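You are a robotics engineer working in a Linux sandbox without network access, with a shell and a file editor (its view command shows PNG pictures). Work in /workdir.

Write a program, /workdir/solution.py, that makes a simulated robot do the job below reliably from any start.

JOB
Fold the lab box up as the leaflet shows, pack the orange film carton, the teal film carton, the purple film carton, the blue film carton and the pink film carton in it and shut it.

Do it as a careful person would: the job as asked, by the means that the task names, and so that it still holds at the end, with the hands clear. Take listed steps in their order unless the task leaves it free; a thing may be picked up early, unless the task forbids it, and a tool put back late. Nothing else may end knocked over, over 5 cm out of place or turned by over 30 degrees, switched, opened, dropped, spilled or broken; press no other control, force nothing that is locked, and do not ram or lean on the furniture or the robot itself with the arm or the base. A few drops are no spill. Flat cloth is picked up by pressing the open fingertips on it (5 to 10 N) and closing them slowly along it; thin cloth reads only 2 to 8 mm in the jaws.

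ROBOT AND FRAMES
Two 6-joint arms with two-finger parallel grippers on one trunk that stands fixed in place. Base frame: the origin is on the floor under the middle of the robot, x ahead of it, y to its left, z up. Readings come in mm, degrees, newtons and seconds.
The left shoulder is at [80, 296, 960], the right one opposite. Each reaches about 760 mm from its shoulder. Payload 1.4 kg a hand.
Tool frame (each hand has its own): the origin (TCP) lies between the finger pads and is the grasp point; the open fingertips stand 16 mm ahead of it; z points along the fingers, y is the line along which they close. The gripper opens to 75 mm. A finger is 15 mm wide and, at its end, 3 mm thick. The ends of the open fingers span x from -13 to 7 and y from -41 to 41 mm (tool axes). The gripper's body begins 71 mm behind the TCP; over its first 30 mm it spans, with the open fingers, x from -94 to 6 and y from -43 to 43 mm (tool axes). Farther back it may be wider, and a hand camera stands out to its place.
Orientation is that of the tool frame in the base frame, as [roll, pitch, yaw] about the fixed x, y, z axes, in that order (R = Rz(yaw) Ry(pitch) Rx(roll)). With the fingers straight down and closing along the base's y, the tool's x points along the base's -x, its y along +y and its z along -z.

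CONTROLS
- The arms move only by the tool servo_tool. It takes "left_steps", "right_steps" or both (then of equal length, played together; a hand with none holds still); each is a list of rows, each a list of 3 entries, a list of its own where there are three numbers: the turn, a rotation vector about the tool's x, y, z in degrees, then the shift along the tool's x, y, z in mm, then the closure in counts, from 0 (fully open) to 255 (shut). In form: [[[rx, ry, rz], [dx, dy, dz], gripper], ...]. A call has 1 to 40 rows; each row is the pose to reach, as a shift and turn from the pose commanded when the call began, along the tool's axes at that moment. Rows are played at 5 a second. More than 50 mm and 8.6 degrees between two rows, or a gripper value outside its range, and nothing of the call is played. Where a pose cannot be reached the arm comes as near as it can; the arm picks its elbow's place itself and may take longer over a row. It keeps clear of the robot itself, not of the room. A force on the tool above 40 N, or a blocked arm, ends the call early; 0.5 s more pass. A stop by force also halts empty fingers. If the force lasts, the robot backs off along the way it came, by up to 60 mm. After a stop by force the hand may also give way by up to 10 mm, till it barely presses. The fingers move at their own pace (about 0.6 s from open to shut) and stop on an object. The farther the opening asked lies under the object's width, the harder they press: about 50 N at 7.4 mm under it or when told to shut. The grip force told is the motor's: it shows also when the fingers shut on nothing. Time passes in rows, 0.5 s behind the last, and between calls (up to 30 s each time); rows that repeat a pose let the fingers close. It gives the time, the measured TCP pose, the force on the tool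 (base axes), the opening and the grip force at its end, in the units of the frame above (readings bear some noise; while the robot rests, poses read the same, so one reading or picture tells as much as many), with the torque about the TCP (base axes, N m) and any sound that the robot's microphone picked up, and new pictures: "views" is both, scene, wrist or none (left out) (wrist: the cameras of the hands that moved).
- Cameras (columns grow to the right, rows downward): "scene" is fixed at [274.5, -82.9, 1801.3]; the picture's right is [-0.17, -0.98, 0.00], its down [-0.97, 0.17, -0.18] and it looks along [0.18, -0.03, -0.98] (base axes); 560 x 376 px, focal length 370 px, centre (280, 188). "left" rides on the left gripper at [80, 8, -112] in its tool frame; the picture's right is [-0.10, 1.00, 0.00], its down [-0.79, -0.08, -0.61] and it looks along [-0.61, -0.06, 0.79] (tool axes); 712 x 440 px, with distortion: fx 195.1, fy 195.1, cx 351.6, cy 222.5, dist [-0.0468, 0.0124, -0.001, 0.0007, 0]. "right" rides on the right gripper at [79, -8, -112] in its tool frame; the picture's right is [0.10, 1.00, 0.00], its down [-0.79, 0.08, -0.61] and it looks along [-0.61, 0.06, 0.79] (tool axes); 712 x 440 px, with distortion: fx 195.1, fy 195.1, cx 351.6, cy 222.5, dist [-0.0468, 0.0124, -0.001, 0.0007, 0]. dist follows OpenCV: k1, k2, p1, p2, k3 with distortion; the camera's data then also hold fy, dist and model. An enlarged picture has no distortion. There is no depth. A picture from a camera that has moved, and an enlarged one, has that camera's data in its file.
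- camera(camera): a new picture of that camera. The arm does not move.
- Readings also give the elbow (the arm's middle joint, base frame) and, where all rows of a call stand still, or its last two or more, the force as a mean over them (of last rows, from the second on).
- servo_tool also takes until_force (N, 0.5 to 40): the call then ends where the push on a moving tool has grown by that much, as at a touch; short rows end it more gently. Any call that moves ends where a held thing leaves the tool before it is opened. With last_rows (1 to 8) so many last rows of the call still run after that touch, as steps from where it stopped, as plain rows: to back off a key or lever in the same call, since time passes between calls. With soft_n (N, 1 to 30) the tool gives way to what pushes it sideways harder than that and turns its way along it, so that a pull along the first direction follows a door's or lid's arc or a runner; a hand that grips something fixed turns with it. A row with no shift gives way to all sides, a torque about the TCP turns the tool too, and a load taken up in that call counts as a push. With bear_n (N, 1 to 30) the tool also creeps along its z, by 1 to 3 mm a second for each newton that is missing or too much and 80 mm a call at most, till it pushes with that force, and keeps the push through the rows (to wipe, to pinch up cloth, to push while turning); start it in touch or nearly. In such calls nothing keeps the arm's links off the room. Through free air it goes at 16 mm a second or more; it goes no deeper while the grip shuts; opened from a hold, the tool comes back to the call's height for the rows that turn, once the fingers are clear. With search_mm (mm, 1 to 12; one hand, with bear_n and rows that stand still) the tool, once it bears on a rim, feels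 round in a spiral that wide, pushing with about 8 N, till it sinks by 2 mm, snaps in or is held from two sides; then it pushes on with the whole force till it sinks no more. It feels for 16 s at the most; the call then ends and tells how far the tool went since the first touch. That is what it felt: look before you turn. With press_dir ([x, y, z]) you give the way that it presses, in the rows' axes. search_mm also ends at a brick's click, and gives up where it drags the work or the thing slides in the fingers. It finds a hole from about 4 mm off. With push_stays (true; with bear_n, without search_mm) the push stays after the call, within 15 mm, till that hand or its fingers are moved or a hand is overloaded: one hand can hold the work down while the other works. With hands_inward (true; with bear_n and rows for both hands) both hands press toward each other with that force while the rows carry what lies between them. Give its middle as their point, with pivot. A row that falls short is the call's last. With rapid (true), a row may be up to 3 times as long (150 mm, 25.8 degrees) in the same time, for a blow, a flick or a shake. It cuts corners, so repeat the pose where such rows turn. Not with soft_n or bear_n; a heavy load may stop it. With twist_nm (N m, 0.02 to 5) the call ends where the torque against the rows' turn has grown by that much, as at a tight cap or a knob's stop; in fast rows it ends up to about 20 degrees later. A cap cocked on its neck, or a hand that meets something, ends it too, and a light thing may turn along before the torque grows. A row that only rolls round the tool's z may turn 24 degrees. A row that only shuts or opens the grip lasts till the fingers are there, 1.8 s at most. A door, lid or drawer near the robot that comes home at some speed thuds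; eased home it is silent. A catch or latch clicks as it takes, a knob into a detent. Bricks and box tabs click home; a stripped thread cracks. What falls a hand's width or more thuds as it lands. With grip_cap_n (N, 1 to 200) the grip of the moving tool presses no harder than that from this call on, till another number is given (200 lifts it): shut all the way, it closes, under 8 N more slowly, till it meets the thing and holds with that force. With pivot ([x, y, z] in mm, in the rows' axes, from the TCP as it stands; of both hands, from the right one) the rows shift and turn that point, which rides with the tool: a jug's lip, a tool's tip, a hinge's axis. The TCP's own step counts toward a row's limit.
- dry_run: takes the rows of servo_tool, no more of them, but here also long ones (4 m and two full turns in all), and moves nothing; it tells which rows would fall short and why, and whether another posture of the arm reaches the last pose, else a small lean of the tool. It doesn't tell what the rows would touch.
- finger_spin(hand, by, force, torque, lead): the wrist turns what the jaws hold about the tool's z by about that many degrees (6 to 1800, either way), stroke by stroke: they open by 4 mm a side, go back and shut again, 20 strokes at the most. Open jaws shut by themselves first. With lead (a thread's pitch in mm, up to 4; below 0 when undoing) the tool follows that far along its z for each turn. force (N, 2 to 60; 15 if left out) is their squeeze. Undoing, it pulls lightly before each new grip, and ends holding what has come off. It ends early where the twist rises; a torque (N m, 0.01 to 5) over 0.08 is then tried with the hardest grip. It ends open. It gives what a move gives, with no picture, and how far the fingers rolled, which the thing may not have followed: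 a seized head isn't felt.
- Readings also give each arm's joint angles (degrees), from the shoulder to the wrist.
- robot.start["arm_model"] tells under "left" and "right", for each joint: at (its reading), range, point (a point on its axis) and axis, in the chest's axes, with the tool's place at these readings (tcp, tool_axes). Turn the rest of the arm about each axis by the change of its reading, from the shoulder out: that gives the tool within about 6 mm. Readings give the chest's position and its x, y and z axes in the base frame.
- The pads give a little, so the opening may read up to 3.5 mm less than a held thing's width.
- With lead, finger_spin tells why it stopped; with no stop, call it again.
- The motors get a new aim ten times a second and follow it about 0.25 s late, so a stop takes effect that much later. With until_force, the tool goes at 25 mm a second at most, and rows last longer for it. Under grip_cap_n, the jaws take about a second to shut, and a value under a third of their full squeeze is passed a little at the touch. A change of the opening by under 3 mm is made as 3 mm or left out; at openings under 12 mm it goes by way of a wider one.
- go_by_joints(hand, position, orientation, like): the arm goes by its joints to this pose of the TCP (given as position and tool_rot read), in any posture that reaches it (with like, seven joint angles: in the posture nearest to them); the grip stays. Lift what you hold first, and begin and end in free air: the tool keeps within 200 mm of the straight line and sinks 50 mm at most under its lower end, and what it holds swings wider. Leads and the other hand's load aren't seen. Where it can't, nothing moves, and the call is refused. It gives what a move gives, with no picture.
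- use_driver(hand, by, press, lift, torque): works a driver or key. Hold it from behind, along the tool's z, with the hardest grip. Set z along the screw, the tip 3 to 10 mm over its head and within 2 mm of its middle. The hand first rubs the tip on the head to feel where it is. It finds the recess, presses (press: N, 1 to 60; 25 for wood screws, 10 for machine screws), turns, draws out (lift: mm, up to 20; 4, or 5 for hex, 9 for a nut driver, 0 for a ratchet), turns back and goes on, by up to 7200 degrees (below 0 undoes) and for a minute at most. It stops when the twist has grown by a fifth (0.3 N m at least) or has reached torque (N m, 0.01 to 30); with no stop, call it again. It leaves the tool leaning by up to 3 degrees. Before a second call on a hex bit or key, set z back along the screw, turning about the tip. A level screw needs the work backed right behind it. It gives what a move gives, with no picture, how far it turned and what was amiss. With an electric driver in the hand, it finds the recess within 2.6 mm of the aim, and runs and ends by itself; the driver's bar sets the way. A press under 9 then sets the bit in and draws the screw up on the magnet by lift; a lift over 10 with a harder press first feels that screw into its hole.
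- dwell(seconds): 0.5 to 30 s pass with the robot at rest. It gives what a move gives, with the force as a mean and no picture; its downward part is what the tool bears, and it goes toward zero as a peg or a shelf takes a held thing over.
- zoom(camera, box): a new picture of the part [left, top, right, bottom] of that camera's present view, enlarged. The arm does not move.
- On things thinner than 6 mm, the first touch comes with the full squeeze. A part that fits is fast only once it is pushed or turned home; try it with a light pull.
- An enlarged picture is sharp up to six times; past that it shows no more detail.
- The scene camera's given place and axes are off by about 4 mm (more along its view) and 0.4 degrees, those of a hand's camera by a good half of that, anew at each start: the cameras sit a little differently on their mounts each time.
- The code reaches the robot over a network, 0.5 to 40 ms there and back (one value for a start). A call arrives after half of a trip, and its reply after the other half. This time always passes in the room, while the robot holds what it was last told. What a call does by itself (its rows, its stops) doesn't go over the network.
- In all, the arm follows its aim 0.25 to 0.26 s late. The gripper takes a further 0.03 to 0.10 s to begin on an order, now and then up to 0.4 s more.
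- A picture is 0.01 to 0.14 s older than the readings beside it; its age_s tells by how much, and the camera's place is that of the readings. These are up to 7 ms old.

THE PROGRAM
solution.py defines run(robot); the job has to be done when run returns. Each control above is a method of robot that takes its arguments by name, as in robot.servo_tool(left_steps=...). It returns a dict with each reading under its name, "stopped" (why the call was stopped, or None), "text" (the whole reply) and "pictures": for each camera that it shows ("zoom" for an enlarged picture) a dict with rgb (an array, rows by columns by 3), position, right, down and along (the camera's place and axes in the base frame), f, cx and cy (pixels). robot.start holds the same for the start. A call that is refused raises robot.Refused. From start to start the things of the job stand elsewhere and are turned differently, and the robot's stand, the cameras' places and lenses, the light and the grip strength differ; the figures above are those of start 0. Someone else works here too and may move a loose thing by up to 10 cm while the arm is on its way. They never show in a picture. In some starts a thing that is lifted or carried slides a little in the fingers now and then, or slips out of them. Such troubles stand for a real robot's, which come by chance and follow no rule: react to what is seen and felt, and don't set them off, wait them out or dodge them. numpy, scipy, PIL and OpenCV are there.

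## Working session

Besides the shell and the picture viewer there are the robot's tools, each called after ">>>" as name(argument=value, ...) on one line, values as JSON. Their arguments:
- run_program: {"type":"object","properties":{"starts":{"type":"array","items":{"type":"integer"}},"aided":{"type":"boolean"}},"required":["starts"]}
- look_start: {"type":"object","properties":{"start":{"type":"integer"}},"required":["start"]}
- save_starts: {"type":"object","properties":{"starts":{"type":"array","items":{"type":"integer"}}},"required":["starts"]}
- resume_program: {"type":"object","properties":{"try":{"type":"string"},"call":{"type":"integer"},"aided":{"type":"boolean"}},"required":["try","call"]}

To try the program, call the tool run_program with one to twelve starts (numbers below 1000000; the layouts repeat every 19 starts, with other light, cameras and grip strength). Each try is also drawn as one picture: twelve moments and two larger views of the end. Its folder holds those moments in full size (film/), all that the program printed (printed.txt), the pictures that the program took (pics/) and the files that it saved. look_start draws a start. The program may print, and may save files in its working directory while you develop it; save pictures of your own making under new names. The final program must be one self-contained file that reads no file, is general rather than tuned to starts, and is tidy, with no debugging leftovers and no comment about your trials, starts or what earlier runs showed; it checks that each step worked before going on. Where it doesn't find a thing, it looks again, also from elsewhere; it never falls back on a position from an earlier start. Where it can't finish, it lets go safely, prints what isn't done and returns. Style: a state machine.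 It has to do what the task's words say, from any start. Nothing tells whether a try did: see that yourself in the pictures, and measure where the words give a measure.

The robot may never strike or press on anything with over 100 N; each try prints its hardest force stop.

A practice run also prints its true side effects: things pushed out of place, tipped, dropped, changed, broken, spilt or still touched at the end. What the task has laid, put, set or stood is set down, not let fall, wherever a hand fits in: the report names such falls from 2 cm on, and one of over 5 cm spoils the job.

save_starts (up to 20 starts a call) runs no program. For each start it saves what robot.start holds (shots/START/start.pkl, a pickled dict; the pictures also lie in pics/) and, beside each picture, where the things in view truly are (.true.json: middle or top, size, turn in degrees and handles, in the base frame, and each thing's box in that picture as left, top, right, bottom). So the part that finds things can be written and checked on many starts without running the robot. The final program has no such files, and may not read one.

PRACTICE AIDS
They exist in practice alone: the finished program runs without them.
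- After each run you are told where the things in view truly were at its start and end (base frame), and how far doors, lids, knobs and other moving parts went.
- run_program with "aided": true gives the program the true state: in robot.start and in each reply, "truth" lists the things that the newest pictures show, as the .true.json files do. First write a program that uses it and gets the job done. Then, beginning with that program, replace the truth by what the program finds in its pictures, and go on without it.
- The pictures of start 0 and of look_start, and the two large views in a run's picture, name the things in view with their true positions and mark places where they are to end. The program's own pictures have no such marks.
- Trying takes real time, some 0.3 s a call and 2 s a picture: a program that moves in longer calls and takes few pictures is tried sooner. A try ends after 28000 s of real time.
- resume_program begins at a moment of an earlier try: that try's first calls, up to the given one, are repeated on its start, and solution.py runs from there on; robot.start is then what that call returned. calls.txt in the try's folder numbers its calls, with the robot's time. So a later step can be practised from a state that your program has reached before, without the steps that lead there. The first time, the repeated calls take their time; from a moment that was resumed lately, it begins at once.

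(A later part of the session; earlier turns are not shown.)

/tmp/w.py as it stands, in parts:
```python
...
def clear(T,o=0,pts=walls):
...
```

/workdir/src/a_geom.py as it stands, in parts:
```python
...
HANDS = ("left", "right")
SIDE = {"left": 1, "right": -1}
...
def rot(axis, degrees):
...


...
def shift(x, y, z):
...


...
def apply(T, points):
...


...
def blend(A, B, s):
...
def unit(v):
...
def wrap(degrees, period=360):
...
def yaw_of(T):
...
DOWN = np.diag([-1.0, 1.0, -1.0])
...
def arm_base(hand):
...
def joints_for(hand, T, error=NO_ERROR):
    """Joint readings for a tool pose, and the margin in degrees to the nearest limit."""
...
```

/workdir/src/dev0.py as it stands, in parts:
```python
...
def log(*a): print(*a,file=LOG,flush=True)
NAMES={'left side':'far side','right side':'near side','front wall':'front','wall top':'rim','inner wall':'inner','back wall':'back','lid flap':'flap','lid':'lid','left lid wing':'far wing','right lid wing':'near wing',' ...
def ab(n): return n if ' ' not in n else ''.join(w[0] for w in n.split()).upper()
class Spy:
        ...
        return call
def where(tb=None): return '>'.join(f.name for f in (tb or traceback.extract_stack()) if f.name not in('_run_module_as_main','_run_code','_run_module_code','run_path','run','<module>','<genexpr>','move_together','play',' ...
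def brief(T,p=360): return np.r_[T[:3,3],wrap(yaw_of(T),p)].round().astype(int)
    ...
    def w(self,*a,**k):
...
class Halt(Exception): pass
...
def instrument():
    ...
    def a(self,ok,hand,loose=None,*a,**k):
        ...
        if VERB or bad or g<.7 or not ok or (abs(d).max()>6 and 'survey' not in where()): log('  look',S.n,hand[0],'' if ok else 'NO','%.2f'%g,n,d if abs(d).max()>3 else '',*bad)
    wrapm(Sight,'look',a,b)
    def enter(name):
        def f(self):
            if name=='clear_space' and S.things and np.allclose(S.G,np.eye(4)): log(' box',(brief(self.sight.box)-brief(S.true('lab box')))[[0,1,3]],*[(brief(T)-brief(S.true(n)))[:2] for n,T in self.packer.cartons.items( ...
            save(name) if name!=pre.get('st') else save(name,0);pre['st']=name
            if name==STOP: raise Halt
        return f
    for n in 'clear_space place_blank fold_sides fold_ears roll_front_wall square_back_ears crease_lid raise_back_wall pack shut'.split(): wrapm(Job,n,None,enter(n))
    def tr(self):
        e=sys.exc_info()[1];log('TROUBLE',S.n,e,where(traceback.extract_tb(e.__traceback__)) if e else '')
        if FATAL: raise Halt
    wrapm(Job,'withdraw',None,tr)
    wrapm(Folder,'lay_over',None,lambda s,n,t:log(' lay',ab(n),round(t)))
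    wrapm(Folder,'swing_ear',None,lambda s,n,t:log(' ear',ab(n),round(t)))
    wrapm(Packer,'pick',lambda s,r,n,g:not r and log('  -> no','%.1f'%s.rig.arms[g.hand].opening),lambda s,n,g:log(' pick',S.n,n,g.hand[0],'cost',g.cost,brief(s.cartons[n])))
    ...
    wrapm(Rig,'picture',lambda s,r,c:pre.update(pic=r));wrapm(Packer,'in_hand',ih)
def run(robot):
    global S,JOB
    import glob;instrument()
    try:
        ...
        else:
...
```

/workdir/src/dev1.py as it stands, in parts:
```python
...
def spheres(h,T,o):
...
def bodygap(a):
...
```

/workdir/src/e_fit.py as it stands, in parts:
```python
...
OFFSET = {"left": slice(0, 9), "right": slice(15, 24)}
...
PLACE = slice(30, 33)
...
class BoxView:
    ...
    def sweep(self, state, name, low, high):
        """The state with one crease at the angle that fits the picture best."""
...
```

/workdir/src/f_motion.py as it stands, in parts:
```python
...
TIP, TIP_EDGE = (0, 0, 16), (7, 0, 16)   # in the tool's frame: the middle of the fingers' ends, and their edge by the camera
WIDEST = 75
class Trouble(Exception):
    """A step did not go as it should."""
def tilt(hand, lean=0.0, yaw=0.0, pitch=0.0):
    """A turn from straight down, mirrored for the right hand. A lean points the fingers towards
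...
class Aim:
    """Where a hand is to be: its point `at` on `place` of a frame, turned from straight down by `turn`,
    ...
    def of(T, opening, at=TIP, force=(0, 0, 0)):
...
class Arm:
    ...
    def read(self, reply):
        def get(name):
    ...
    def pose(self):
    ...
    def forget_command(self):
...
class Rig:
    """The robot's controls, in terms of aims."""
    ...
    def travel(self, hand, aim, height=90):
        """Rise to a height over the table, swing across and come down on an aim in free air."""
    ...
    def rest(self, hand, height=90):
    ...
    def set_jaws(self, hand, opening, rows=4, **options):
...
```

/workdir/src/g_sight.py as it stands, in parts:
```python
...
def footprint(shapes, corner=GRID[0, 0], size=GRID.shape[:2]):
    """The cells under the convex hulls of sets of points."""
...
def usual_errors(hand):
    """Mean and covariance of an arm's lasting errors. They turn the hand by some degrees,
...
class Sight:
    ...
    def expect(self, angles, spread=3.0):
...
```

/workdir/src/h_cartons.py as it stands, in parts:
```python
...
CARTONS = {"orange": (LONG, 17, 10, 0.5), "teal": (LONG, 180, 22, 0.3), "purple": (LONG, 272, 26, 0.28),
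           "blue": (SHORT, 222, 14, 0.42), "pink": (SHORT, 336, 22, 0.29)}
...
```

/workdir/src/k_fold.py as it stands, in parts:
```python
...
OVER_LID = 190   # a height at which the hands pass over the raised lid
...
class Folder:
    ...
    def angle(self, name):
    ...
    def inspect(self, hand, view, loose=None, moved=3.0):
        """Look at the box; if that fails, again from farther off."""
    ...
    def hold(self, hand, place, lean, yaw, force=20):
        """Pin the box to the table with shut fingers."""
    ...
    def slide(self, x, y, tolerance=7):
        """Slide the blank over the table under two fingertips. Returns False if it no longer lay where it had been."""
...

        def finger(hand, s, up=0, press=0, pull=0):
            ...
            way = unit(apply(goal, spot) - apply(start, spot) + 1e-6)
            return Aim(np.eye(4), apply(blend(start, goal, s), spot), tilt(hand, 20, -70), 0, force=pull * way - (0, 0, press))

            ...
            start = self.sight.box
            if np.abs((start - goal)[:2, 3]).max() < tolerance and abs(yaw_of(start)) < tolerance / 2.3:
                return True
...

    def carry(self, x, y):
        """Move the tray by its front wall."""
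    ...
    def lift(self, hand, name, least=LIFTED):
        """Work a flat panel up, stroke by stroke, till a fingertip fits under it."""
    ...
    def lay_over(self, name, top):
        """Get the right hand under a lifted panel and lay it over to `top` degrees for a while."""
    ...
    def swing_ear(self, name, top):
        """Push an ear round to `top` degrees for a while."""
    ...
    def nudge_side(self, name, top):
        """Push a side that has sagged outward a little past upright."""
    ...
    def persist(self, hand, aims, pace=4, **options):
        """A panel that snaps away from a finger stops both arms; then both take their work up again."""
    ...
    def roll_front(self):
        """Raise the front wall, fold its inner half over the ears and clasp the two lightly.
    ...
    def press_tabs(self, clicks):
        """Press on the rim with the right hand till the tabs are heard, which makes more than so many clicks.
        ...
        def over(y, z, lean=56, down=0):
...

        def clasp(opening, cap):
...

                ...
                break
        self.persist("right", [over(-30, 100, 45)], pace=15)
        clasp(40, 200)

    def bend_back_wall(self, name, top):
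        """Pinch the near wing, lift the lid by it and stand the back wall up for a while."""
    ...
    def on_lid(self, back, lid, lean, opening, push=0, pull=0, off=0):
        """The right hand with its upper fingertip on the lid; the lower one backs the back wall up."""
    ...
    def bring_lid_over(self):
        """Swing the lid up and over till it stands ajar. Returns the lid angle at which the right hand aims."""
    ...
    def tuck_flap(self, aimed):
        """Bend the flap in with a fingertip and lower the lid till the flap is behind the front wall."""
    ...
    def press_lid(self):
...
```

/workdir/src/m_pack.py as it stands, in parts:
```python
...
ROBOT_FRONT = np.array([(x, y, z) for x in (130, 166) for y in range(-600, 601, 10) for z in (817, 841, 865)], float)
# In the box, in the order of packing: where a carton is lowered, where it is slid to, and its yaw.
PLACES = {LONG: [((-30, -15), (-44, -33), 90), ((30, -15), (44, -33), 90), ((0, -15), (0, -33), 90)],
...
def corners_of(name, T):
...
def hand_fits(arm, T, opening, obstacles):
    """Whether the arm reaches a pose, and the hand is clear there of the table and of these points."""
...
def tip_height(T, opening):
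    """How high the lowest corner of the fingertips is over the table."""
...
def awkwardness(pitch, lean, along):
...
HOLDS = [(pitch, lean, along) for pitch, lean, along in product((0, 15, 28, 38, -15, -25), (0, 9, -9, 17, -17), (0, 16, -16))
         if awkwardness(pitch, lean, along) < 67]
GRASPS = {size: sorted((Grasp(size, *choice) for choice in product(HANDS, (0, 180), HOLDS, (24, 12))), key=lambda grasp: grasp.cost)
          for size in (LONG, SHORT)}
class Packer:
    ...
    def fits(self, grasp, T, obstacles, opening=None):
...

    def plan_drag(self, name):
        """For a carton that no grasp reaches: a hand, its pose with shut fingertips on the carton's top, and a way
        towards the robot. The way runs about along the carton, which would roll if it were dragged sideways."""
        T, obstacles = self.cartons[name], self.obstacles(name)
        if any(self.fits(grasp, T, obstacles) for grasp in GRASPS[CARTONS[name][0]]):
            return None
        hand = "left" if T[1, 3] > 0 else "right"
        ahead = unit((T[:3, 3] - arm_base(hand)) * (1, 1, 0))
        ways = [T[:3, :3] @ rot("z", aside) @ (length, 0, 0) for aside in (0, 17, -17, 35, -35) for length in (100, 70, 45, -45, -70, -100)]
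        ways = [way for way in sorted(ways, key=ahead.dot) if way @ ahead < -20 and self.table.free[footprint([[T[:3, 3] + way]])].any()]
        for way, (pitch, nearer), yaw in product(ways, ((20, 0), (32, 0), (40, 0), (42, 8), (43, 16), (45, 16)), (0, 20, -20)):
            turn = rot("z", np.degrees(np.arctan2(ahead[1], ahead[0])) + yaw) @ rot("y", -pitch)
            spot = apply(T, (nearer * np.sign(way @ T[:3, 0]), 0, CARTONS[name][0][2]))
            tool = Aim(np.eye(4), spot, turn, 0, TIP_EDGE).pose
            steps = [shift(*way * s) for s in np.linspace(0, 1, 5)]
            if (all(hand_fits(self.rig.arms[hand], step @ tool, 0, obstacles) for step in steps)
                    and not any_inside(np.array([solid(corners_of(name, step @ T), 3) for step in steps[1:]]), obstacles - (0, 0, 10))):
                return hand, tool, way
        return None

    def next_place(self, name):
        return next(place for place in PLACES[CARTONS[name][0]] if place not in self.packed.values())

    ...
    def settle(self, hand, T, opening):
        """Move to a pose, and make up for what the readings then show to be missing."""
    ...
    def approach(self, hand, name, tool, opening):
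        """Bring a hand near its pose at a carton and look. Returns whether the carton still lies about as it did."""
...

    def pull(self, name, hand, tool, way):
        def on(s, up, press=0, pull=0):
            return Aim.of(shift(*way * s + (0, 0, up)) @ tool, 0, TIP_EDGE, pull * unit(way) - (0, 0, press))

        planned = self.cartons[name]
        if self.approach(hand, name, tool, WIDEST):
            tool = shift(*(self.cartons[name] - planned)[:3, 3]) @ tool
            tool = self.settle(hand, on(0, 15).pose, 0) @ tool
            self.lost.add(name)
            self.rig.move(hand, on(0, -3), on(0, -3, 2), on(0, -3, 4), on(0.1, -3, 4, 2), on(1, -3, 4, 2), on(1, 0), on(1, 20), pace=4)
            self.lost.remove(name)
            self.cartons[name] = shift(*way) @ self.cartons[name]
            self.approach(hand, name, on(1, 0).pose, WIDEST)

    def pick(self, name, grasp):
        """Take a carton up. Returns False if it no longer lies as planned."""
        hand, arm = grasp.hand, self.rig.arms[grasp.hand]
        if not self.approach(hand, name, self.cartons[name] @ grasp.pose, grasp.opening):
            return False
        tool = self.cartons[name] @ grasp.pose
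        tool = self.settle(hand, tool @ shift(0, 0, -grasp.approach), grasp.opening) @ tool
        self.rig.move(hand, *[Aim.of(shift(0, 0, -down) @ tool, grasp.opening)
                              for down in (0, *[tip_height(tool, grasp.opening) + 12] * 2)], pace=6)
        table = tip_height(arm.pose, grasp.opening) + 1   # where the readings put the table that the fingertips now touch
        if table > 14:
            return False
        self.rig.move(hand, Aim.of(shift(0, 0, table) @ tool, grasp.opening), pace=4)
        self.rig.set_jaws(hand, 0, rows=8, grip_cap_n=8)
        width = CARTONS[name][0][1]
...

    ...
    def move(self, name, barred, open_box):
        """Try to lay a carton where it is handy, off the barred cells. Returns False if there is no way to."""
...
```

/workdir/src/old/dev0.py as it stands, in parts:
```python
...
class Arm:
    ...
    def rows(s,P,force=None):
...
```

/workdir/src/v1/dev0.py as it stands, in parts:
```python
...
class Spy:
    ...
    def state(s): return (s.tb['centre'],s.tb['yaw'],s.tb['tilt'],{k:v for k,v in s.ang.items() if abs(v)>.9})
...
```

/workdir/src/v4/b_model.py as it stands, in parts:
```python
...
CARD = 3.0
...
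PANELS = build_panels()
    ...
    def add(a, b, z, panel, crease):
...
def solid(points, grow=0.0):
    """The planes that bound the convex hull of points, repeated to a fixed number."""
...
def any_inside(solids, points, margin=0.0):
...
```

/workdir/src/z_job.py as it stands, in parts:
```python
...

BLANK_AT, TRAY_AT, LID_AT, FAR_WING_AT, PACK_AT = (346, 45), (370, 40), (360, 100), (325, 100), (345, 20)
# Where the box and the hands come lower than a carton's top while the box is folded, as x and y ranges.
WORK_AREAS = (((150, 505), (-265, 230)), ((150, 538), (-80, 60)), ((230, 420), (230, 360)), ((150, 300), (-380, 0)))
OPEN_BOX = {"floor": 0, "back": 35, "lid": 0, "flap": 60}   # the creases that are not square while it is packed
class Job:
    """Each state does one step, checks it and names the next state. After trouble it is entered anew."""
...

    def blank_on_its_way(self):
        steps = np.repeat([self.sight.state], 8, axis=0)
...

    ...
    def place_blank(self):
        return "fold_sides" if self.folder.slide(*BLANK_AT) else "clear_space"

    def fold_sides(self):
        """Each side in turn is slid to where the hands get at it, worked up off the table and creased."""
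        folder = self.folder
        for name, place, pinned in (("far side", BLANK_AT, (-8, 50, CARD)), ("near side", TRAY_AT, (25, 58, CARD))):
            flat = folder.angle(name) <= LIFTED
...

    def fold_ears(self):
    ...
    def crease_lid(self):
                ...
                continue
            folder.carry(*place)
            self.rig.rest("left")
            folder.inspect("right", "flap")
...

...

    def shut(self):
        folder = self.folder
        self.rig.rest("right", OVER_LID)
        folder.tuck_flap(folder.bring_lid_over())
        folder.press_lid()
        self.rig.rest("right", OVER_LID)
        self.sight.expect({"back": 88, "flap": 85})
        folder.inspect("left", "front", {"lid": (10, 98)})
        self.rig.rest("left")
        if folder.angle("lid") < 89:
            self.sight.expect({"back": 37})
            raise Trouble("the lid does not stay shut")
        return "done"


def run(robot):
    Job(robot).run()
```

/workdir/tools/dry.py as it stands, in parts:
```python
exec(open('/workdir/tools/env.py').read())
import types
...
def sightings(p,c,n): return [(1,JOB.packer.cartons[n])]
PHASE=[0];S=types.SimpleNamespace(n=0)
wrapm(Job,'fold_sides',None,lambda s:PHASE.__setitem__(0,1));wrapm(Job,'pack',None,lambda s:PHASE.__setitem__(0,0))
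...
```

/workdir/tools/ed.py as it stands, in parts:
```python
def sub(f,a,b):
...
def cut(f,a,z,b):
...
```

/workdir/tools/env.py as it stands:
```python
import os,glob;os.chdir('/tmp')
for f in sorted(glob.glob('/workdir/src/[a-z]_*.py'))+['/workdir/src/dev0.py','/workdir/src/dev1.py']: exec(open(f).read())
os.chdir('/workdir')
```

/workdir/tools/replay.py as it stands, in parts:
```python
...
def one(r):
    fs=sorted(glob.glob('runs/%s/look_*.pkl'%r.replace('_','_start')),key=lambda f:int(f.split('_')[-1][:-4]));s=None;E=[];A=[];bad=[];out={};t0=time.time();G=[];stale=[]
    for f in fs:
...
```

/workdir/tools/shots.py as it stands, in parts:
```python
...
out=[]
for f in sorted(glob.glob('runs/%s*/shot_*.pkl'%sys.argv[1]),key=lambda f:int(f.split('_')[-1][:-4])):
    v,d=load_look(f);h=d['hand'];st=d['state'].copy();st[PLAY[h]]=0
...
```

```bash
cd /workdir; cat > tools/boxx.py <<'E'
exec(open('/workdir/tools/env.py').read())
for r in sorted(glob.glob('runs/%s*'%sys.argv[1])):
    o=[];last=None
    for f in sorted(glob.glob(r+'/look_*.pkl'),key=lambda f:int(f.split('_')[-1][:-4])):
        d=pickle.load(open(f,'rb'));w=d['where'].replace('go>','').split('>');k=w[0][:7].replace('fold_','')+'.'+w[1][:4]
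        if w[0] in sys.argv[2:]:
            if k!=last: o.append(k)
            o.append('%.0f'%d['state'][30]);last=k;st=d['state']
    print(r[5:],'L',st[:9],'R',st[15:24]);print('   ',*o[:48])
E
python3 tools/boxx.py 111 fold_sides fold_ears roll_front_wall | tr -s ' '; sed -n 1,38p src/dev1.py | cut -c1-330
```

```text
111_start11 L [-0.8 -1.1 0.9 5. -1.6 1.3 28.1 0.3 -2.1] R [-0.1 -0.9 1.4 -2. 1.2 2.7 -0.3 3.1 3.7]
 si.lift 351 350 349 346 si.hold 347 si.set_ 342 si.slid 344 374 si.lift 357 350 si.slid 350 371 si.lift 358 349 si.slid 349 370 si.lift 358 351 346 si.slid 347 373 si.lift 371 358 351 348
111_start19 L [-0.1 -1.2 1. 1.7 0.9 0.6 13.8 -3.8 0.6] R [-0.2 -1.3 0.5 -3.2 -1.5 -0.3 -8.4 -1.9 0.4]
 si.lift 352 351 350 350 si.hold 346 si.set_ 344 si.slid 345 380 378 375 si.lift 373 373 373 si.hold 373 si.set_ 375 ea.hold 375 ea.set_ 375 375 ea.hold 377 ea.set_ 377 377 377 379 roll_fr.insp 379 roll_fr.lift 379 380 roll_fr.pres 378 roll_fr.insp 376 roll_fr.hold 375 roll_fr.insp 375 roll_fr.pres
111_start3 L [ 0.3 -1.1 0.9 -0.1 2.1 0.2 6.3 -5. 1.6] R [ 0.4 -1.5 1.2 2.6 1.7 2.1 18.7 2.3 -1.5]
 si.lift 354 354 351 si.hold 350 si.set_ 348 si.slid 350 383 383 377 si.lift 374 374 373 si.hold 374 si.set_ 378 ea.hold 377 ea.set_ 377 376 ea.hold 379 ea.set_ 377 377 376 376 roll_fr.insp 377 roll_fr.lift 377 376 roll_fr.pres 378 roll_fr.insp 488 469 508 roll_fr.hold 475 roll_fr.insp 455
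111_start4 L [ 0.2 -1.2 1. 1.6 2.6 2.3 13.8 -5.5 0. ] R [ 0.2 -1.3 0.8 3.5 -0.9 1.6 20.8 -4. -3.7]
 si.lift 351 350 348 si.hold 347 si.set_ 344 si.slid 345 378 377 375 si.lift 374 374 374 si.hold 376 si.set_ 377 ea.hold 377 ea.set_ 377 376 ea.hold 379 ea.set_ 379 378 378 379 roll_fr.insp 379 roll_fr.lift 379 379 roll_fr.pres 378 roll_fr.insp 497 523 514 roll_fr.hold 476 roll_fr.insp 459
111_start7 L [ -0.1 -1.1 0.7 -4.7 0.4 -1.2 -14. -3.1 3.1] R [ 0. -1.1 1.4 -2.4 0.6 -5.3 -1.4 5.9 4.4]
 si.lift 353 351 350 si.hold 348 si.set_ 348 si.slid 351 381 381 377 si.lift 375 375 376 378 si.hold 380 si.set_ 384 ea.hold 383 ea.set_ 383 382 ea.hold 386 ea.set_ 386 385 386 387 roll_fr.insp 386 roll_fr.lift 387 387 roll_fr.pres 387 roll_fr.insp 389
111_start8 L [ 0.1 -1.2 0. -0.8 1.4 1.9 -1.4 -1.8 -2. ] R [-0.1 -1.4 0.9 -1. -0.5 -0.9 2.7 -0.4 -0.9]
 si.lift 354 353 352 352 si.hold 349 si.set_ 347 si.slid 351 383 382 375 si.lift 372 373 372 371 si.hold 373 si.set_ 373 ea.hold 374 ea.set_ 373 373 ea.hold 376 ea.set_ 376 375 375 376 roll_fr.insp 376 roll_fr.lift 376 376 roll_fr.pres 374 roll_fr.insp 370
_S=pickle.load(open('/workdir/view/col.pkl','rb'))[0];_S[1]=(0,-44,0,-110,27);_S[:,4]=np.maximum(_S[:,4],2)
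_I=_S[:,0].astype(int);_d=np.flatnonzero(_I==1);_J=np.r_[_I,_I[_d]+1];_X=_S[np.r_[np.arange(len(_I)),_d],1:]
def spheres(h,T,o):
    q=joints_for(h,T)[0];_,P,X=chain(h,q);s=SIDE[h]
    F=[T@np.diag([1,s,1,1.])]+[T@shift(0,k*o/2,0)@np.diag([1,k,1,1.]) for k in(1,-1)]
    z=T[:3,2];x=X[4]*-s;F.append(pose(np.c_[x,np.cross(z,x),z],P[4]))
    z=unit(P[4]-P[3]);F.append(pose(np.c_[x,np.cross(z,x),z],P[4]))
    z=unit(P[3]-P[2]);y=X[3];F.append(pose(np.c_[np.cross(y,z),y,z],P[3]));F=np.array(F)[_J]
    return np.einsum('kij,kj->ki',F[:,:3,:3],_X[:,:3])+F[:,:3,3]
def gap(a,b): return (np.linalg.norm(a[...,:,None,:]-b[...,None,:,:],axis=-1)-_X[:,3][:,None]-_X[:,3]).min()
def bodygap(a):
    k=_J<5;a=a[k];r=_X[k,3]
    return min((np.hypot(np.maximum(a[:,0]-163,0),np.maximum(abs(a[:,2]-841)-21,0))-r).min(),(np.hypot(a[:,0]-60,abs(a[:,1])-300)-60-r)[_J[k]<3].min())
def loaded(h,T,F,at=(0,0,16)):
    q=joints_for(h,T)[0];U,pts,axs=chain(h,q);return forward(h,q+np.degrees(np.cross(axs,apply(U,at)-pts)@np.array(F)/1000/STIFFNESS))
def lowgap(a): return (a[:,2]-_X[:,3]-740)[(_J==0)|(_J>2)].min()

def check(B,L,R):
    """L,R: lists of (T in box frame, opening, force in box frame)"""
    out=[];S={}
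    for h,P in zip(HANDS,(L,R)):
        Ts=[(U,o) for T,o,F in P for U in (B@T,loaded(h,B@T,B[:3,:3]@np.array(F,float)))]
        S[h]=np.array([spheres(h,U,o) for U,o in Ts])
        out+=[h[0],round(min(joints_for(h,U)[1] for U,o in Ts)),round(min(bodygap(a) for a in S[h])),round(min(lowgap(a) for a in S[h][::2]))]
    return out+['gap',round(gap(S['left'][:,None],S['right'][None]))]
_play=Rig.play
def dplay(self,rows,options):
    worst={}
    for row in rows[::2]+rows[-1:]:
        for k in (0,1):
            Ts={h:((row[h][0] if k else row[h][1].pose),row[h][1].opening) if h in row else ((a.command if k else a.pose),a.opening) for h,a in self.arms.items()}
            Sp={h:spheres(h,*Ts[h]) for h in HANDS}
            v={'gap':gap(*Sp.values())-8,'body':min(bodygap(Sp[h]) for h in row)-5,'joint':min(joints_for(h,Ts[h][0],NO_ERROR if k else self.arms[h].error)[1] for h in row)-2,'low':99 if k else min(lowgap(Sp[h]) for h in row)-15}
            for n in v: worst[n]=min(worst.get(n,99),v[n])
    bad={n:round(v) for n,v in worst.items() if v<(-7 if n=='gap' else -1)}
    if bad: log('  TIGHT',S.n+1,bad,where())
    return _play(self,rows,options)
Rig.play=dplay
```

```bash
cd /workdir; cat > tools/sweep.py <<'E'
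# sweep.py 'code' step... : margins to body/joint limits vs box x, for wrist errors
src=open('/workdir/tools/dry.py').read();import sys;ARGS=sys.argv[1:];sys.argv[1:]=['full'];exec(src[:src.index('PHASE=[0]')]);PHASE=[0];S=types.SimpleNamespace(n=0)
M={}
def play(self,rows,options):
    trav=any(f.name in('travel',) for f in traceback.extract_stack())
    for row in (rows[-1:] if trav else rows[::2]+rows[-1:]):
        for h,(T,aim) in row.items():
            b=min(bodygap(spheres(h,U,aim.opening)) for U in(T,aim.pose))-2
            j=min(joints_for(h,aim.pose,self.arms[h].error)[1],joints_for(h,T)[1]+3)
            for k,v in(('b',b),('j',j)):
                if v<M.get(k,(99,))[0]: M[k]=v,h[0]+[f.name for f in traceback.extract_stack() if f.name not in('play','move','move_together','travel','persist','set_jaws','w')][-1][:3]
    for h,(T,aim) in rows[-1].items(): a=self.arms[h];a.command,a.aim=T,aim;a.joints=joints_for(h,aim.pose,a.error)[0];a.reading=T;a.opening=max(aim.opening,2.5);a.grip=30
Rig.play=play
sides={'far side':88,'near side':88};ears={**sides,**{n:88 for n in PANELS if 'ear' in n.split()}};tray={**ears,'front':90,'rim':90,'inner':90};op={**tray,'near wing':90,'far wing':90,'flap':62}
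STEPS=dict(farlift=({},45,lambda:F.lift('left','far side')),farlay=({'far side':35},45,lambda:(F.hold('left',(-8,50,CARD),36,-90,25),F.lay_over('far side',156))),
 nearlift=({'far side':88},40,lambda:F.lift('left','near side')),nearlay=({'far side':88,'near side':35},40,lambda:(F.hold('left',(25,58,CARD),36,-90,25),F.lay_over('near side',156))),
 ears=(sides,40,lambda:JOB.fold_ears()),nudge=(ears,40,lambda:[F.nudge_side(n,106) for n in sides]),inner=(ears,40,lambda:(F.hold("right",(-4,-50,CARD),33,-90),F.lift('left','inner',11))),
 roll=(ears,40,lambda:(F.hold("right",(-4,-50,CARD),33,-90),F.roll_front(),F.press_tabs(0))),square=({**tray,'far back ear':80,'near back ear':80},40,lambda:(F.hold("left",(0,68,49),45,0,18),F.swing_ear('far back ear',133),F.swing_ear('near back ear',142))),
 flap=(tray,100,lambda:(F.lift('right','flap'),F.lay_over('flap',115))),nw=(tray,100,lambda:(F.lift('right','near wing'),F.hold("left",(0,-150,CARD),35,-20),F.lay_over('near wing',150))),
 fw=(tray,100,lambda:(F.lift('right','far wing'),F.hold("left",(0,-150,CARD),35,-20),F.lay_over('far wing',147))),back=(op,20,lambda:F.bend_back_wall('back',90)),shut=({**op,'back':35},20,lambda:(F.tuck_flap(F.bring_lid_over()),F.press_lid())))
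XS=range(-30,31,10);MID=dict(farlift=346,farlay=346,flap=360,nw=360,fw=325,back=345,shut=345);ERR=((3,-5.5),(3,0),(3,5.5),(4,5.5),(4,-5.5))
exec(ARGS[0]);R=types.SimpleNamespace(start=pickle.load(open('shots/0/start.pkl','rb')))
for name in ARGS[1:] or STEPS:
    ang,y,f=STEPS[name];x0=MID.get(name,390);print(name,[x0+d for d in XS])
    for j,e in ERR:
        o=[]
        for dx in XS:
            JOB=Job(R);F=JOB.folder;M.clear()
            for h in HANDS:
                m,C=usual_errors(h);a=JOB.rig.arms[h];a.error=m+C[:,j]/C[j,j]*(e-m[j]);T=pose(DOWN,(320,300*SIDE[h],946));a.joints=joints_for(h,T,a.error)[0];a.reading=T;a.forget_command()
            JOB.sight.state[PLACE]=x0+dx,y,0;JOB.sight.expect(ang);f();o.append(''.join('%s%d%s'%(k,v,w) for k,(v,w) in M.items() if v<-1) or '.')
        print('  j%d%+d'%(j+1,e),*o)
E
time python3 tools/sweep.py 'ERR=ERR[:3]'
```

```text
farlift [316, 326, 336, 346, 356, 366, 376]
  j4-5 . . . . . . j-10lstr
  j4+0 . . . . . . .
  j4+5 . . . . . . .
farlay [316, 326, 336, 346, 356, 366, 376]
  j4-5 . . . . . . .
  j4+0 . . . . . . .
  j4+5 . . . . . . .
nearlift [360, 370, 380, 390, 400, 410, 420]
  j4-5 . . . j-1lstr j-3lstr j-6lstr j-9lstr
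  j4+0 . . . . . . .
  j4+5 b-7lstr . . . . . .
nearlay [360, 370, 380, 390, 400, 410, 420]
  j4-5 . . . . . . .
  j4+0 . . . . . . .
  j4+5 b-8rlay b-1rlay . . . . .
ears [360, 370, 380, 390, 400, 410, 420]
  j4-5 . . . . . . .
  j4+0 . . . . . . .
  j4+5 . . . . . . .
nudge [360, 370, 380, 390, 400, 410, 420]
  j4-5 . . . . . . .
  j4+0 . . . . . . .
  j4+5 . . . . . . .
inner [360, 370, 380, 390, 400, 410, 420]
  j4-5 . . . . . . .
  j4+0 . . . . . . .
  j4+5 . . . . . . .
roll [360, 370, 380, 390, 400, 410, 420]
  j4-5 b-11lrol b-2lrol . . . . .
  j4+0 b-16lrol b-15lrol b-5lrol . . . .
  j4+5 b-16lrol b-16lrol b-16lrol b-8lrol . . .
square [360, 370, 380, 390, 400, 410, 420]
  j4-5 . . . . . . .
  j4+0 . . . . . . .
  j4+5 . . . . . . .
flap [330, 340, 350, 360, 370, 380, 390]
  j4-5 . . . . . . .
  j4+0 . . . . . . .
  j4+5 . . . . . . .
nw [330, 340, 350, 360, 370, 380, 390]
  j4-5 b-8rlay b-3rlay . . . . .
  j4+0 b-8rlay b-8rlay . . . . .
  j4+5 b-10rstr b-9rstr b-8rlay . . . .
fw [295, 305, 315, 325, 335, 345, 355]
  j4-5 . . . . . . .
  j4+0 . . . . . . .
  j4+5 b-9lhol b-2lhol . . . . .
back [315, 325, 335, 345, 355, 365, 375]
  j4-5 . . . . . . .
  j4+0 . . . . . . .
  j4+5 . . . . . . .
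shut [315, 325, 335, 345, 355, 365, 375]
  j4-5 . . . . . . .
  j4+0 . . . . . . .
  j4+5 . . . . . . .
real	1m3.479s
user	1m3.560s
sys	0m0.088s
```

```bash
cd /workdir; cat > tools/slides.py <<'E'
exec(open('/workdir/tools/env.py').read())
for r in sorted(glob.glob('runs/%s*'%sys.argv[1])):
    o=[];on=0
    for f in sorted(glob.glob(r+'/look_*.pkl'),key=lambda f:int(f.split('_')[-1][:-4])):
        d=pickle.load(open(f,'rb'));w=d['where']
        if sys.argv[2] in w:
            if not on: o.append('|')
            if not on or 'inspect' in w: o.append('%.0f,%.0f,%.0f'%tuple(d['state'][30:33]))
        on=sys.argv[2] in w
    print(r[5:],*o[:28])
E
python3 tools/slides.py 111 slide; python3 tools/slides.py 111 carry
```

```text
111_start11 | 339,135,-17 347,59,-5 349,48,-2 | 344,47,-3 374,37,-1 | 350,45,0 371,42,1 | 349,40,2 370,41,2 | 347,38,3 373,41,2
111_start19 | 394,87,-21 355,55,-6 351,47,-3 351,48,-3 351,48,-3 351,48,-3 351,48,-3 351,48,-3 349,48,-3 349,47,-3 350,47,-3 350,47,-3 349,47,-3 350,47,-3 350,47,-3 | 345,43,-3 380,38,-2 375,40,-1
111_start3 | 377,-62,-28 356,39,-7 352,44,-4 351,45,-3 351,45,-3 | 350,41,-4 383,38,-3 377,40,-3
111_start4 | 332,151,1 351,62,-2 349,50,-1 | 345,48,-2 378,39,-2 375,39,-2
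111_start7 | 326,110,12 355,53,2 350,49,1 | 351,42,0 381,37,-0 377,39,-0
111_start8 | 333,26,-7 351,46,-1 | 351,42,-2 383,39,-2 375,40,-1
111_start11
111_start19 | 373,49,-2 358,96,-0 | 358,97,-0 328,102,1 | 330,103,0 349,22,0
111_start3 | 462,118,-9 364,106,-0 | 342,112,8 324,102,1 | 322,103,-1 346,22,-0
111_start4 | 420,82,-29 360,100,-1 | 358,96,-1 328,101,0 | 328,102,-0 345,22,0
111_start7 | 389,34,1 362,97,0 | 362,96,1 328,101,0 | 328,103,-1 347,23,-0
111_start8 | 370,46,-2 361,100,0 | 359,96,0 328,103,1 | 327,103,-0 348,24,-0
```

```bash
cd /workdir; cat > /tmp/e.py <<'E'
exec(open('/workdir/tools/ed.py').read())
# slide
sub('k_fold.py',"abs(yaw_of(start)) < tolerance / 2.3","abs(yaw_of(start)) < tolerance / 1.6")
sub('k_fold.py',"apply(blend(start, goal, s), spot), tilt(hand, 20, -70), 0, force=pull * way - (0, 0, press))","apply(blend(start, goal, s), spot) + 3 * s * way, tilt(hand, 20, -70), 0,\n                       force=pull * way - (0, 0, press))")
# tray place
sub('z_job.py',"(346, 45), (370, 40), (360, 100), (325, 100), (345, 20)","(346, 45), (390, 40), (364, 100), (325, 100), (345, 20)")
sub('z_job.py','''("near side", TRAY_AT, (25''','''("near side", self.spot(TRAY_AT, "left"), (25''')
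sub('z_job.py','''    def blank_on_its_way''','''    def spot(self, place, hand):
        """A place for the box, shifted for a hand that works close to the robot's body and is not where it reads."""
        return place[0] + 0.7 * self.sight.state[OFFSET[hand]][6], place[1]

    def blank_on_its_way''')
sub('z_job.py','''            return "fold_sides"
        return "fold_ears"
''','''            return "fold_sides"
        return "fold_ears" if folder.slide(*self.spot(TRAY_AT, "left"), tolerance=10) else "fold_sides"
''')
sub('z_job.py',"            folder.carry(*place)\n","            folder.carry(*self.spot(place, \"right\"))\n")
sub('z_job.py',"(((150, 505), (-265, 230)), ((150, 538), (-80, 60))","(((150, 510), (-265, 230)), ((150, 530), (-110, 130)), ((150, 565), (-80, 60))")
sub('k_fold.py','''        self.persist("right", [over(-30, 100, 45)], pace=15)
        clasp(40, 200)
''','''        self.persist("right", [over(-30, 100, 45), self.aim("right", (10, -65, 70), 36, -70)], pace=15)
        self.persist("right", [self.aim("right", (-4, -50, z), 33, -90, force=(0, 0, -press)) for z, press in ((60, 0), (1, 0), (3, 15))], pace=8)
        self.persist("left", [Aim.of(self.rig.arms["left"].pose, 50)] * 8, grip_cap_n=200)
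''')
# drag
cut('m_pack.py',"    def plan_drag","    def next_place",'''    def plan_drag(self, name):
        """For a carton that no grasp reaches: a hand, its pose with the fingertips on the carton's top, and a way
        towards the robot. The way runs about along the carton, which would roll if it were dragged sideways."""
        size, T, obstacles = CARTONS[name][0], self.cartons[name], self.obstacles(name)
        if any(self.fits(grasp, T, obstacles) for grasp in GRASPS[size]):
            return None
        hand = "left" if T[1, 3] > 0 else "right"
        ahead = unit((T[:3, 3] - arm_base(hand)) * (1, 1, 0))
        yaws = np.degrees(np.arctan2(ahead[1], ahead[0])) + np.array([0, 12, -12, 25, -25, 40, -40])
        turns = [rot("z", yaw) @ rot("y", -pitch) for pitch, yaw in product((20, 32, 38, STEEPEST_PRESS, 45, 47.5, 50), yaws)
                 if pitch <= STEEPEST_PRESS or abs(wrap(yaw - yaw_of(T), 180)) < 72 - size[1]]
        ways = [T[:3, :3] @ rot("z", aside) @ (length, 0, 0) for aside in (0, 17, -17, 35, -35) for length in (100, 70, 45, -45, -70, -100)]
        ways = [way for way in sorted(ways, key=ahead.dot) if way @ ahead < -20 and self.table.free[footprint([[T[:3, 3] + way]])].any()]
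        for way, turn in product(ways, turns):
            tool = Aim(np.eye(4), apply(T, (0, 0, size[2])), turn, 0, TIP_EDGE).pose
            steps = [shift(*way * s) for s in np.linspace(0, 1, 5)]
            if (all(hand_fits(self.rig.arms[hand], step @ tool, 0, obstacles) for step in steps)
                    and not any_inside(np.array([solid(corners_of(name, step @ T), 3) for step in steps[1:]]), obstacles - (0, 0, 10))):
                return hand, tool, way
        return None

''')
cut('m_pack.py',"    def pull(","    def pick(",'''    def pull(self, name, hand, tool, way):
        """Drag a carton under shut fingertips. If they slant too much to take it along, they pinch its top instead."""
        def on(s, up, press=0, pull=0, opening=0):
            return Aim.of(shift(*way * s + (0, 0, up)) @ tool, opening, TIP_EDGE, pull * unit(way) - (0, 0, press))

        planned, rig = self.cartons[name], self.rig
        if not self.approach(hand, name, tool, WIDEST):
            return
        tool = shift(*(self.cartons[name] - planned)[:3, 3]) @ tool
        tool = self.settle(hand, on(0, 15).pose, 0) @ tool
        self.lost.add(name)
        rig.move(hand, on(0, -3), on(0, -3, 2), pace=4)
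        if -tool[2, 2] > np.cos(np.radians(STEEPEST_PRESS + 1)):
            rig.move(hand, on(0, -3, 4), on(0.1, -3, 4, 2), on(1, -3, 4, 2), on(1, 0), on(1, 20), pace=4)
        else:
            top = tip_height(rig.arms[hand].pose, 0) - CARTONS[name][0][2]
            rig.move(hand, on(0, top + 8), *[on(0, top + 8, opening=WIDEST)] * 4, on(0, top - 15, opening=WIDEST), pace=4)
            rig.set_jaws(hand, 0, rows=10, grip_cap_n=8)
            with suppress(Trouble):
                rig.move(hand, on(1, top - 12), pace=4)
            rig.set_jaws(hand, WIDEST, grip_cap_n=200)
        self.lost.remove(name)
        self.cartons[name] = shift(*way) @ self.cartons[name]
        self.approach(hand, name, on(1, 0).pose, WIDEST)

''')
sub('m_pack.py',"# In the box, in the order","STEEPEST_PRESS = 42   # the pitch up to which the fingertips touch with their pads\n# In the box, in the order")
E
python3 /tmp/e.py; python3 tools/dry.py part 2>&1 | cut -c1-130; ./mk 'STOP="place_blank";FATAL=False;PICKS=7;FROM="111_start19@135"'
```

```text
0 pu:l28 bl:r28 te:l51 DRAG pi[-99. -16.] pi:r60 | or:l0 te:l0 pu:l0 bl:r0 pi:r15 2s
1 or:l0 pu:l38 bl:r15 pi:r0 te:l38 | or:l0 te:l0 pu:l0 bl:r0 pi:r0 2s
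2 or:l15 pu:l65 bl:r15 DRAG te[-50.  87.] te:l27 DRAG pi[-99. -12.] pi:r28 | or:l0 te:l0 pu:l0 bl:r0 pi:r0 3s
3 te:l0 bl:r0 or:l28 | or:l0 te:l0 pu:r0 bl:r0 pi:r66 pi:r15 2s
4 or:l15 pu:l15 bl:r15 pi:r0 te:l28 | or:l0 te:l0 pu:l0 bl:r15 pi:r0 2s
5 or:l15 te:r15 pu:l0 bl:r0 pi:r0 te:r27 | or:l0 te:r0 pu:l0 bl:r0 pi:r0 2s
6 pu:l0 pi:r15 | or:l0 te:l15 pu:l0 bl:r15 pi:r0 1s
7 bl:r25 pi:l15 te:l65 | or:l15 te:l0 pu:l0 bl:r0 pi:l0 2s
8 or:l0 pu:l15 bl:r0 pi:r47 pi:l0 | or:l36 te:l0 pu:l0 bl:r0 pi:l0 2s
9 te:l0 pu:l0 bl:r0 pi:r0 | or:l0 te:l0 pu:l0 bl:r0 pi:r0 2s
10 te:l15 pu:r0 bl:r0 bl:l0 pi:r15 | or:l15 te:l0 pu:r0 bl:l0 pi:r0 2s
11 pu:l15 bl:r0 pi:r0 pi:l0 or:l65 te:l51 | or:l0 te:l0 pu:l0 bl:r0 pi:l0 2s
12 bl:l28 or:l28 te:r38 pi:r38 | or:l15 te:r15 pu:l0 bl:l0 pi:r0 2s
13 pu:r15 pi:r0 bl:r0 bl:l0 | or:l0 te:l0 pu:r0 bl:l0 pi:r0 2s
14 or:l0 te:r15 bl:r0 bl:l0 pu:l38 | or:l0 te:r0 pu:l0 bl:l0 pi:r15 2s
15 te:l0 pu:l28 bl:r15 or:l27 | or:l0 te:l0 pu:l0 bl:r0 pi:r15 2s
16 or:l0 te:l28 pu:r28 bl:r15 | or:l0 te:l0 pu:r0 bl:r0 pi:r0 2s
17 te:l52 pu:l15 bl:r0 pi:r15 pi:l0 or:l15 | or:l0 te:l0 pu:l0 bl:r0 pi:l0 2s
18 te:l0 bl:l28 pi:r15 or:l0 pu:r15 | or:l0 te:l0 pu:r0 bl:l15 pi:r0 2s
```

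>>> resume_program(try="111_start19", call=135, aided=true)

```text
start 19: the program ran to its end; ended at 329 s after 96 calls; force stops 0; side effects: none; picture: runs/112_start19/film.png
truly, at the start (base frame, mm): lab box middle [394.0, 88.0, 741.0], turned 159.0 degrees; orange film carton middle [564.0, 309.0, 754.0], turned -103.0 degrees; lab box inside top [393.0, 86.0, 743.0], turned 159.0 degrees; teal film carton middle [631.0, 189.0, 754.0], turned -91.0 degrees; purple film carton middle [604.0, 58.0, 754.0], turned 5.0 degrees; blue film carton middle [562.0, -58.0, 758.0], turned 20.0 degrees; pink film carton middle [727.0, -180.0, 758.0], turned 44.0 degrees; lab box lid middle [323.0, -95.0, 741.0], turned to -0.0 degrees (shut 90.0, open 0.0); lab box right front ear middle [333.0, 222.0, 741.0], turned to -0.0 degrees (shut 90.0, open 0.0); lab box front wall middle [431.0, 182.0, 741.0], turned to -0.0 degrees (shut 90.0, open 0.0); lab box wall top middle [441.0, 207.0, 741.0], turned to -0.0 degrees (shut 90.0, open 0.0); lab box lid flap middle [290.0, -180.0, 741.0], turned to 0.0 degrees (shut 90.0, open 0.0); lab box inner wall middle [450.0, 232.0, 741.0], turned to 0.0 degrees (shut 90.0, open 0.0); lab box right lid wing middle [233.0, -63.0, 741.0], turned to 0.0 degrees (shut 90.0, open 0.0); lab box left lid wing middle [410.0, -132.0, 741.0], turned to 0.0 degrees (shut 90.0, open 0.0); lab box back wall middle [357.0, -6.0, 741.0], turned to -0.0 degrees (shut 90.0, open 0.0)
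truly, at the end (base frame, mm): lab box middle [394.0, 88.0, 741.0], turned 159.0 degrees; orange film carton middle [564.0, 309.0, 754.0], turned -103.0 degrees; lab box inside top [393.0, 86.0, 743.0], turned 159.0 degrees; teal film carton middle [288.0, 410.0, 754.0], turned -30.0 degrees; purple film carton middle [366.0, 419.0, 754.0], turned -75.0 degrees; blue film carton middle [545.0, -160.0, 758.0], turned -91.0 degrees; pink film carton middle [568.0, -233.0, 758.0], turned 15.0 degrees; lab box left lid wing middle [410.0, -132.0, 741.0], turned to 0.0 degrees (shut 90.0, open 0.0); lab box right front ear middle [333.0, 222.0, 741.0], turned to -0.0 degrees (shut 90.0, open 0.0); lab box left back ear middle [456.0, -44.0, 741.0], turned to 0.0 degrees (shut 90.0, open 0.0); lab box inner wall middle [450.0, 232.0, 741.0], turned to 0.0 degrees (shut 90.0, open 0.0); lab box wall top middle [441.0, 207.0, 741.0], turned to -0.0 degrees (shut 90.0, open 0.0); lab box front wall middle [431.0, 182.0, 741.0], turned to -0.0 degrees (shut 90.0, open 0.0); lab box right side middle [296.0, 126.0, 741.0], turned to -0.0 degrees (shut 90.0, open 0.0); lab box lid middle [323.0, -95.0, 741.0], turned to -0.0 degrees (shut 90.0, open 0.0); lab box lid flap middle [290.0, -180.0, 741.0], turned to 0.0 degrees (shut 90.0, open 0.0)
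truly, parts that move: lab box lid turns from 90 (shut) to 0 (open) degrees: -0 at the start, -0 to -0 on the way, -0 at the end; lab box right front ear turns from 90 (shut) to 0 (open) degrees: -0 at the start, -0 to -0 on the way, -0 at the end; lab box front wall turns from 90 (shut) to 0 (open) degrees: -0 at the start, -0 to -0 on the way, -0 at the end; lab box wall top turns from 90 (shut) to 0 (open) degrees: -0 at the start, -0 to -0 on the way, -0 at the end; lab box lid flap turns from 90 (shut) to 0 (open) degrees: 0 at the start, 0 to 0 on the way, 0 at the end; lab box inner wall turns from 90 (shut) to 0 (open) degrees: 0 at the start, 0 to 0 on the way, 0 at the end; lab box right lid wing turns from 90 (shut) to 0 (open) degrees: 0 at the start, 0 to 0 on the way, 0 at the end; lab box left lid wing turns from 90 (shut) to 0 (open) degrees: 0 at the start, 0 to 0 on the way, 0 at the end
```

```bash
cd /workdir; ./lg
```

```text
== 112_start19
# clear_space 136 136 blue r c15 [544 -112 0]; -> z16,-7
TEXT 148 row 6 (right): LEFT clear_space>pick TROUBLE
search blue 175 blue r c15 [548 -117 6]; -> z16,-6
drag 197 pink [729 -176 740 49] [-97. -25. 0.] pitch 50 -> z15,8 -> [641 -201 740 23] [642 -200 740 23] 211 pink r c28 [641 -201 23]; -> z-0,3
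# place_blank 230
END 231 t=329
```

```bash
cd /workdir; for s in 19 4; do ls runs/111_start$s/look_* | sed 's/.*_//;s/.pkl//' | sort -n | tail -4 | tr '\n' ' '; done; sed -n '/# shut/,$p' runs/111_start19/log.txt | tr -s ' ' | cut -c1-120; for s in 3 4 7 8; do tail -2 runs/111_start$s/log.txt | head -1; done; python3 tools/ov.py 1 111_19:1245,1283 111_4:1026
```

```text
1256 1267 1280 1283 1000 1011 1013 1026 # shut 1214 t=2499
 look 1230 l 0.98 167 lid 59/59 flap 77/67
 look 1232 l 1.00 169 lid 64/66 flap 71/67
 look 1245 l 1.00 206 lid 84/85 flap 85/92
TROUBLE 1247 the lid does not stay shut shut
 look 1256 l NO 0.50 221 flap 85/92
 look 1267 l 0.88 168 lid 70/82 flap 62/92
 look 1280 l NO 0.28 201 [ 4 -31 0] lid 86/83 flap 85/92
 look 1283 l 0.92 131 lid 89/83 flap 85/92
END 1286 t=2665 lid 83 NFE 90 front 90 rim 75 flap 92 inner 104 NW 90 FW 87 back 86 NBE 89 FBE 89 NS 89 FFE 90 FS 89
  look 1083 l  1.00 168  lid 95/95
  look 1026 l  1.00 168  lid 94/95
  look 869 l  1.00 168  lid 94/95
  look 907 l  1.00 168  lid 95/95
```

View /workdir/view/m.png

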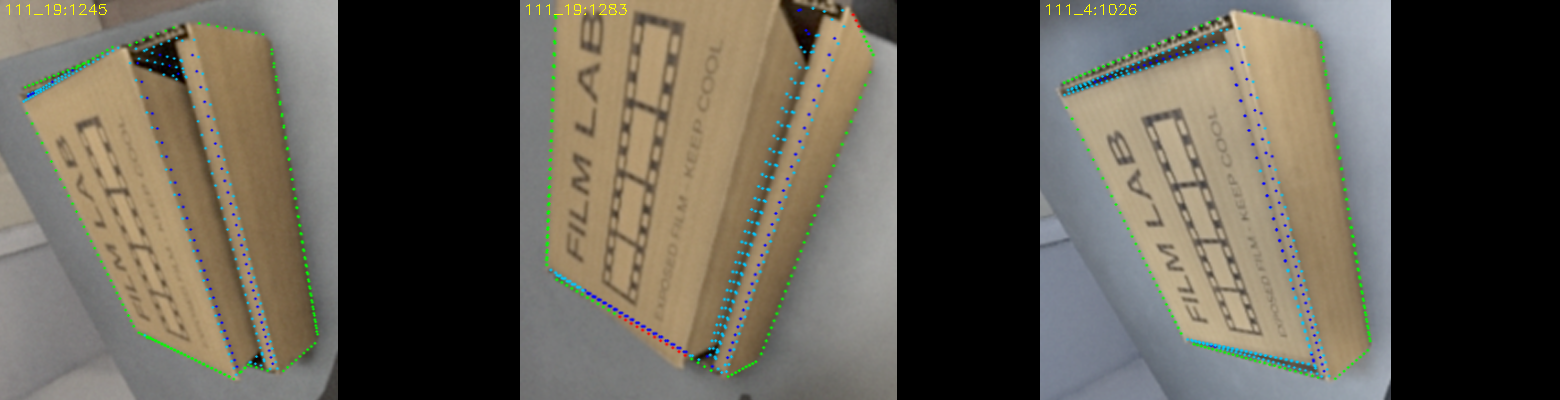

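```bash
cd /workdir; cat > /tmp/e.py <<'E'
exec(open('/workdir/tools/ed.py').read())
cut('z_job.py',"    def shut(self)","def run(robot)",'''    def shut(self):
        self.rig.rest("right", OVER_LID)
        self.folder.tuck_flap(self.folder.bring_lid_over())
        self.folder.press_lid()
        return "check_lid"

    def check_lid(self):
        folder = self.folder
        self.rig.rest("right", OVER_LID)
        self.sight.expect({"back": 88, "flap": 85})
        for _ in range(2):
            folder.inspect("left", "front", {"lid": (-10, 98)})
        self.rig.rest("left")
        if folder.angle("lid") > 91:
            return "done"
        if folder.angle("lid") < 75:
            self.sight.expect({"back": 45, "lid": 45, "flap": 65}, 10)
            return "shut"
        self.rig.travel("right", folder.on_lid(90, 90, 20, 74, off=60), OVER_LID)
        folder.press_lid()
        raise Trouble("the lid does not stay shut")


''')
sub('dev0.py'," pack shut'"," pack shut check_lid'")
sub('m_pack.py',"awkwardness(pitch, lean, along) < 67","awkwardness(pitch, lean, along) <= 55")
sub('m_pack.py',"""        if any(self.fits(grasp, T, obstacles) for grasp in GRASPS[size]):
            return None
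""","""
        def graspable(way):
            return any(self.fits(grasp, shift(*way) @ T, obstacles) for grasp in GRASPS[size])

        if graspable(np.zeros(3)):
            return None
""")
sub('m_pack.py',"""        ways = [way for way in sorted(ways, key=ahead.dot) if way @ ahead < -20 and self.table.free[footprint([[T[:3, 3] + way]])].any()]
        for way, turn in product(ways, turns):
""","""        ways = [way for way in sorted(ways, key=ahead.dot) if self.table.free[footprint([[T[:3, 3] + way]])].any()]
        for way, turn in product([*filter(graspable, ways), *[way for way in ways if way @ ahead < -20]], turns):
""")
sub('m_pack.py',"""carton's top, and a way
        towards the robot. The way""","""carton's top, and a way
        to drag it. The way""")
E
python3 /tmp/e.py; python3 tools/dry.py part 2>&1 | cut -c1-150 | grep -v "^[0-9]* [a-z:0-9 ]*| [a-z:0-9 ]*$"; ./mk 'FATAL=False;PICKS=30'
```

```text
0 pu:l28 bl:r28 te:l51 DRAG pi[-99. -16.] | or:l0 te:l0 pu:l0 bl:r0 pi:r28 pi:r15 3s
2 or:l15 bl:r15 DRAG te[-50.  87.] te:l27 DRAG pu[-95.  33.] pu:l15 DRAG pi[-99. -12.] pi:r28 | or:l0 te:l0 pu:l0 bl:r0 pi:r0 3s
3 te:l0 bl:r0 or:l28 DRAG pi[-26. -36.] | or:l0 te:l0 pu:r0 bl:r0 pi:r27 pi:r15 2s
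7 bl:r25 pi:l15 DRAG te[-33.  62.] te:l28 | or:l15 te:l0 pu:l0 bl:r0 pi:l0 2s
     clear_space>pick {'joint': -1}
11 pu:l15 bl:r0 pi:r0 pi:l0 te:l15 DRAG or[-99.  14.] or:l15 | or:l15 te:l0 pu:l0 bl:r0 pi:l0 2s
```

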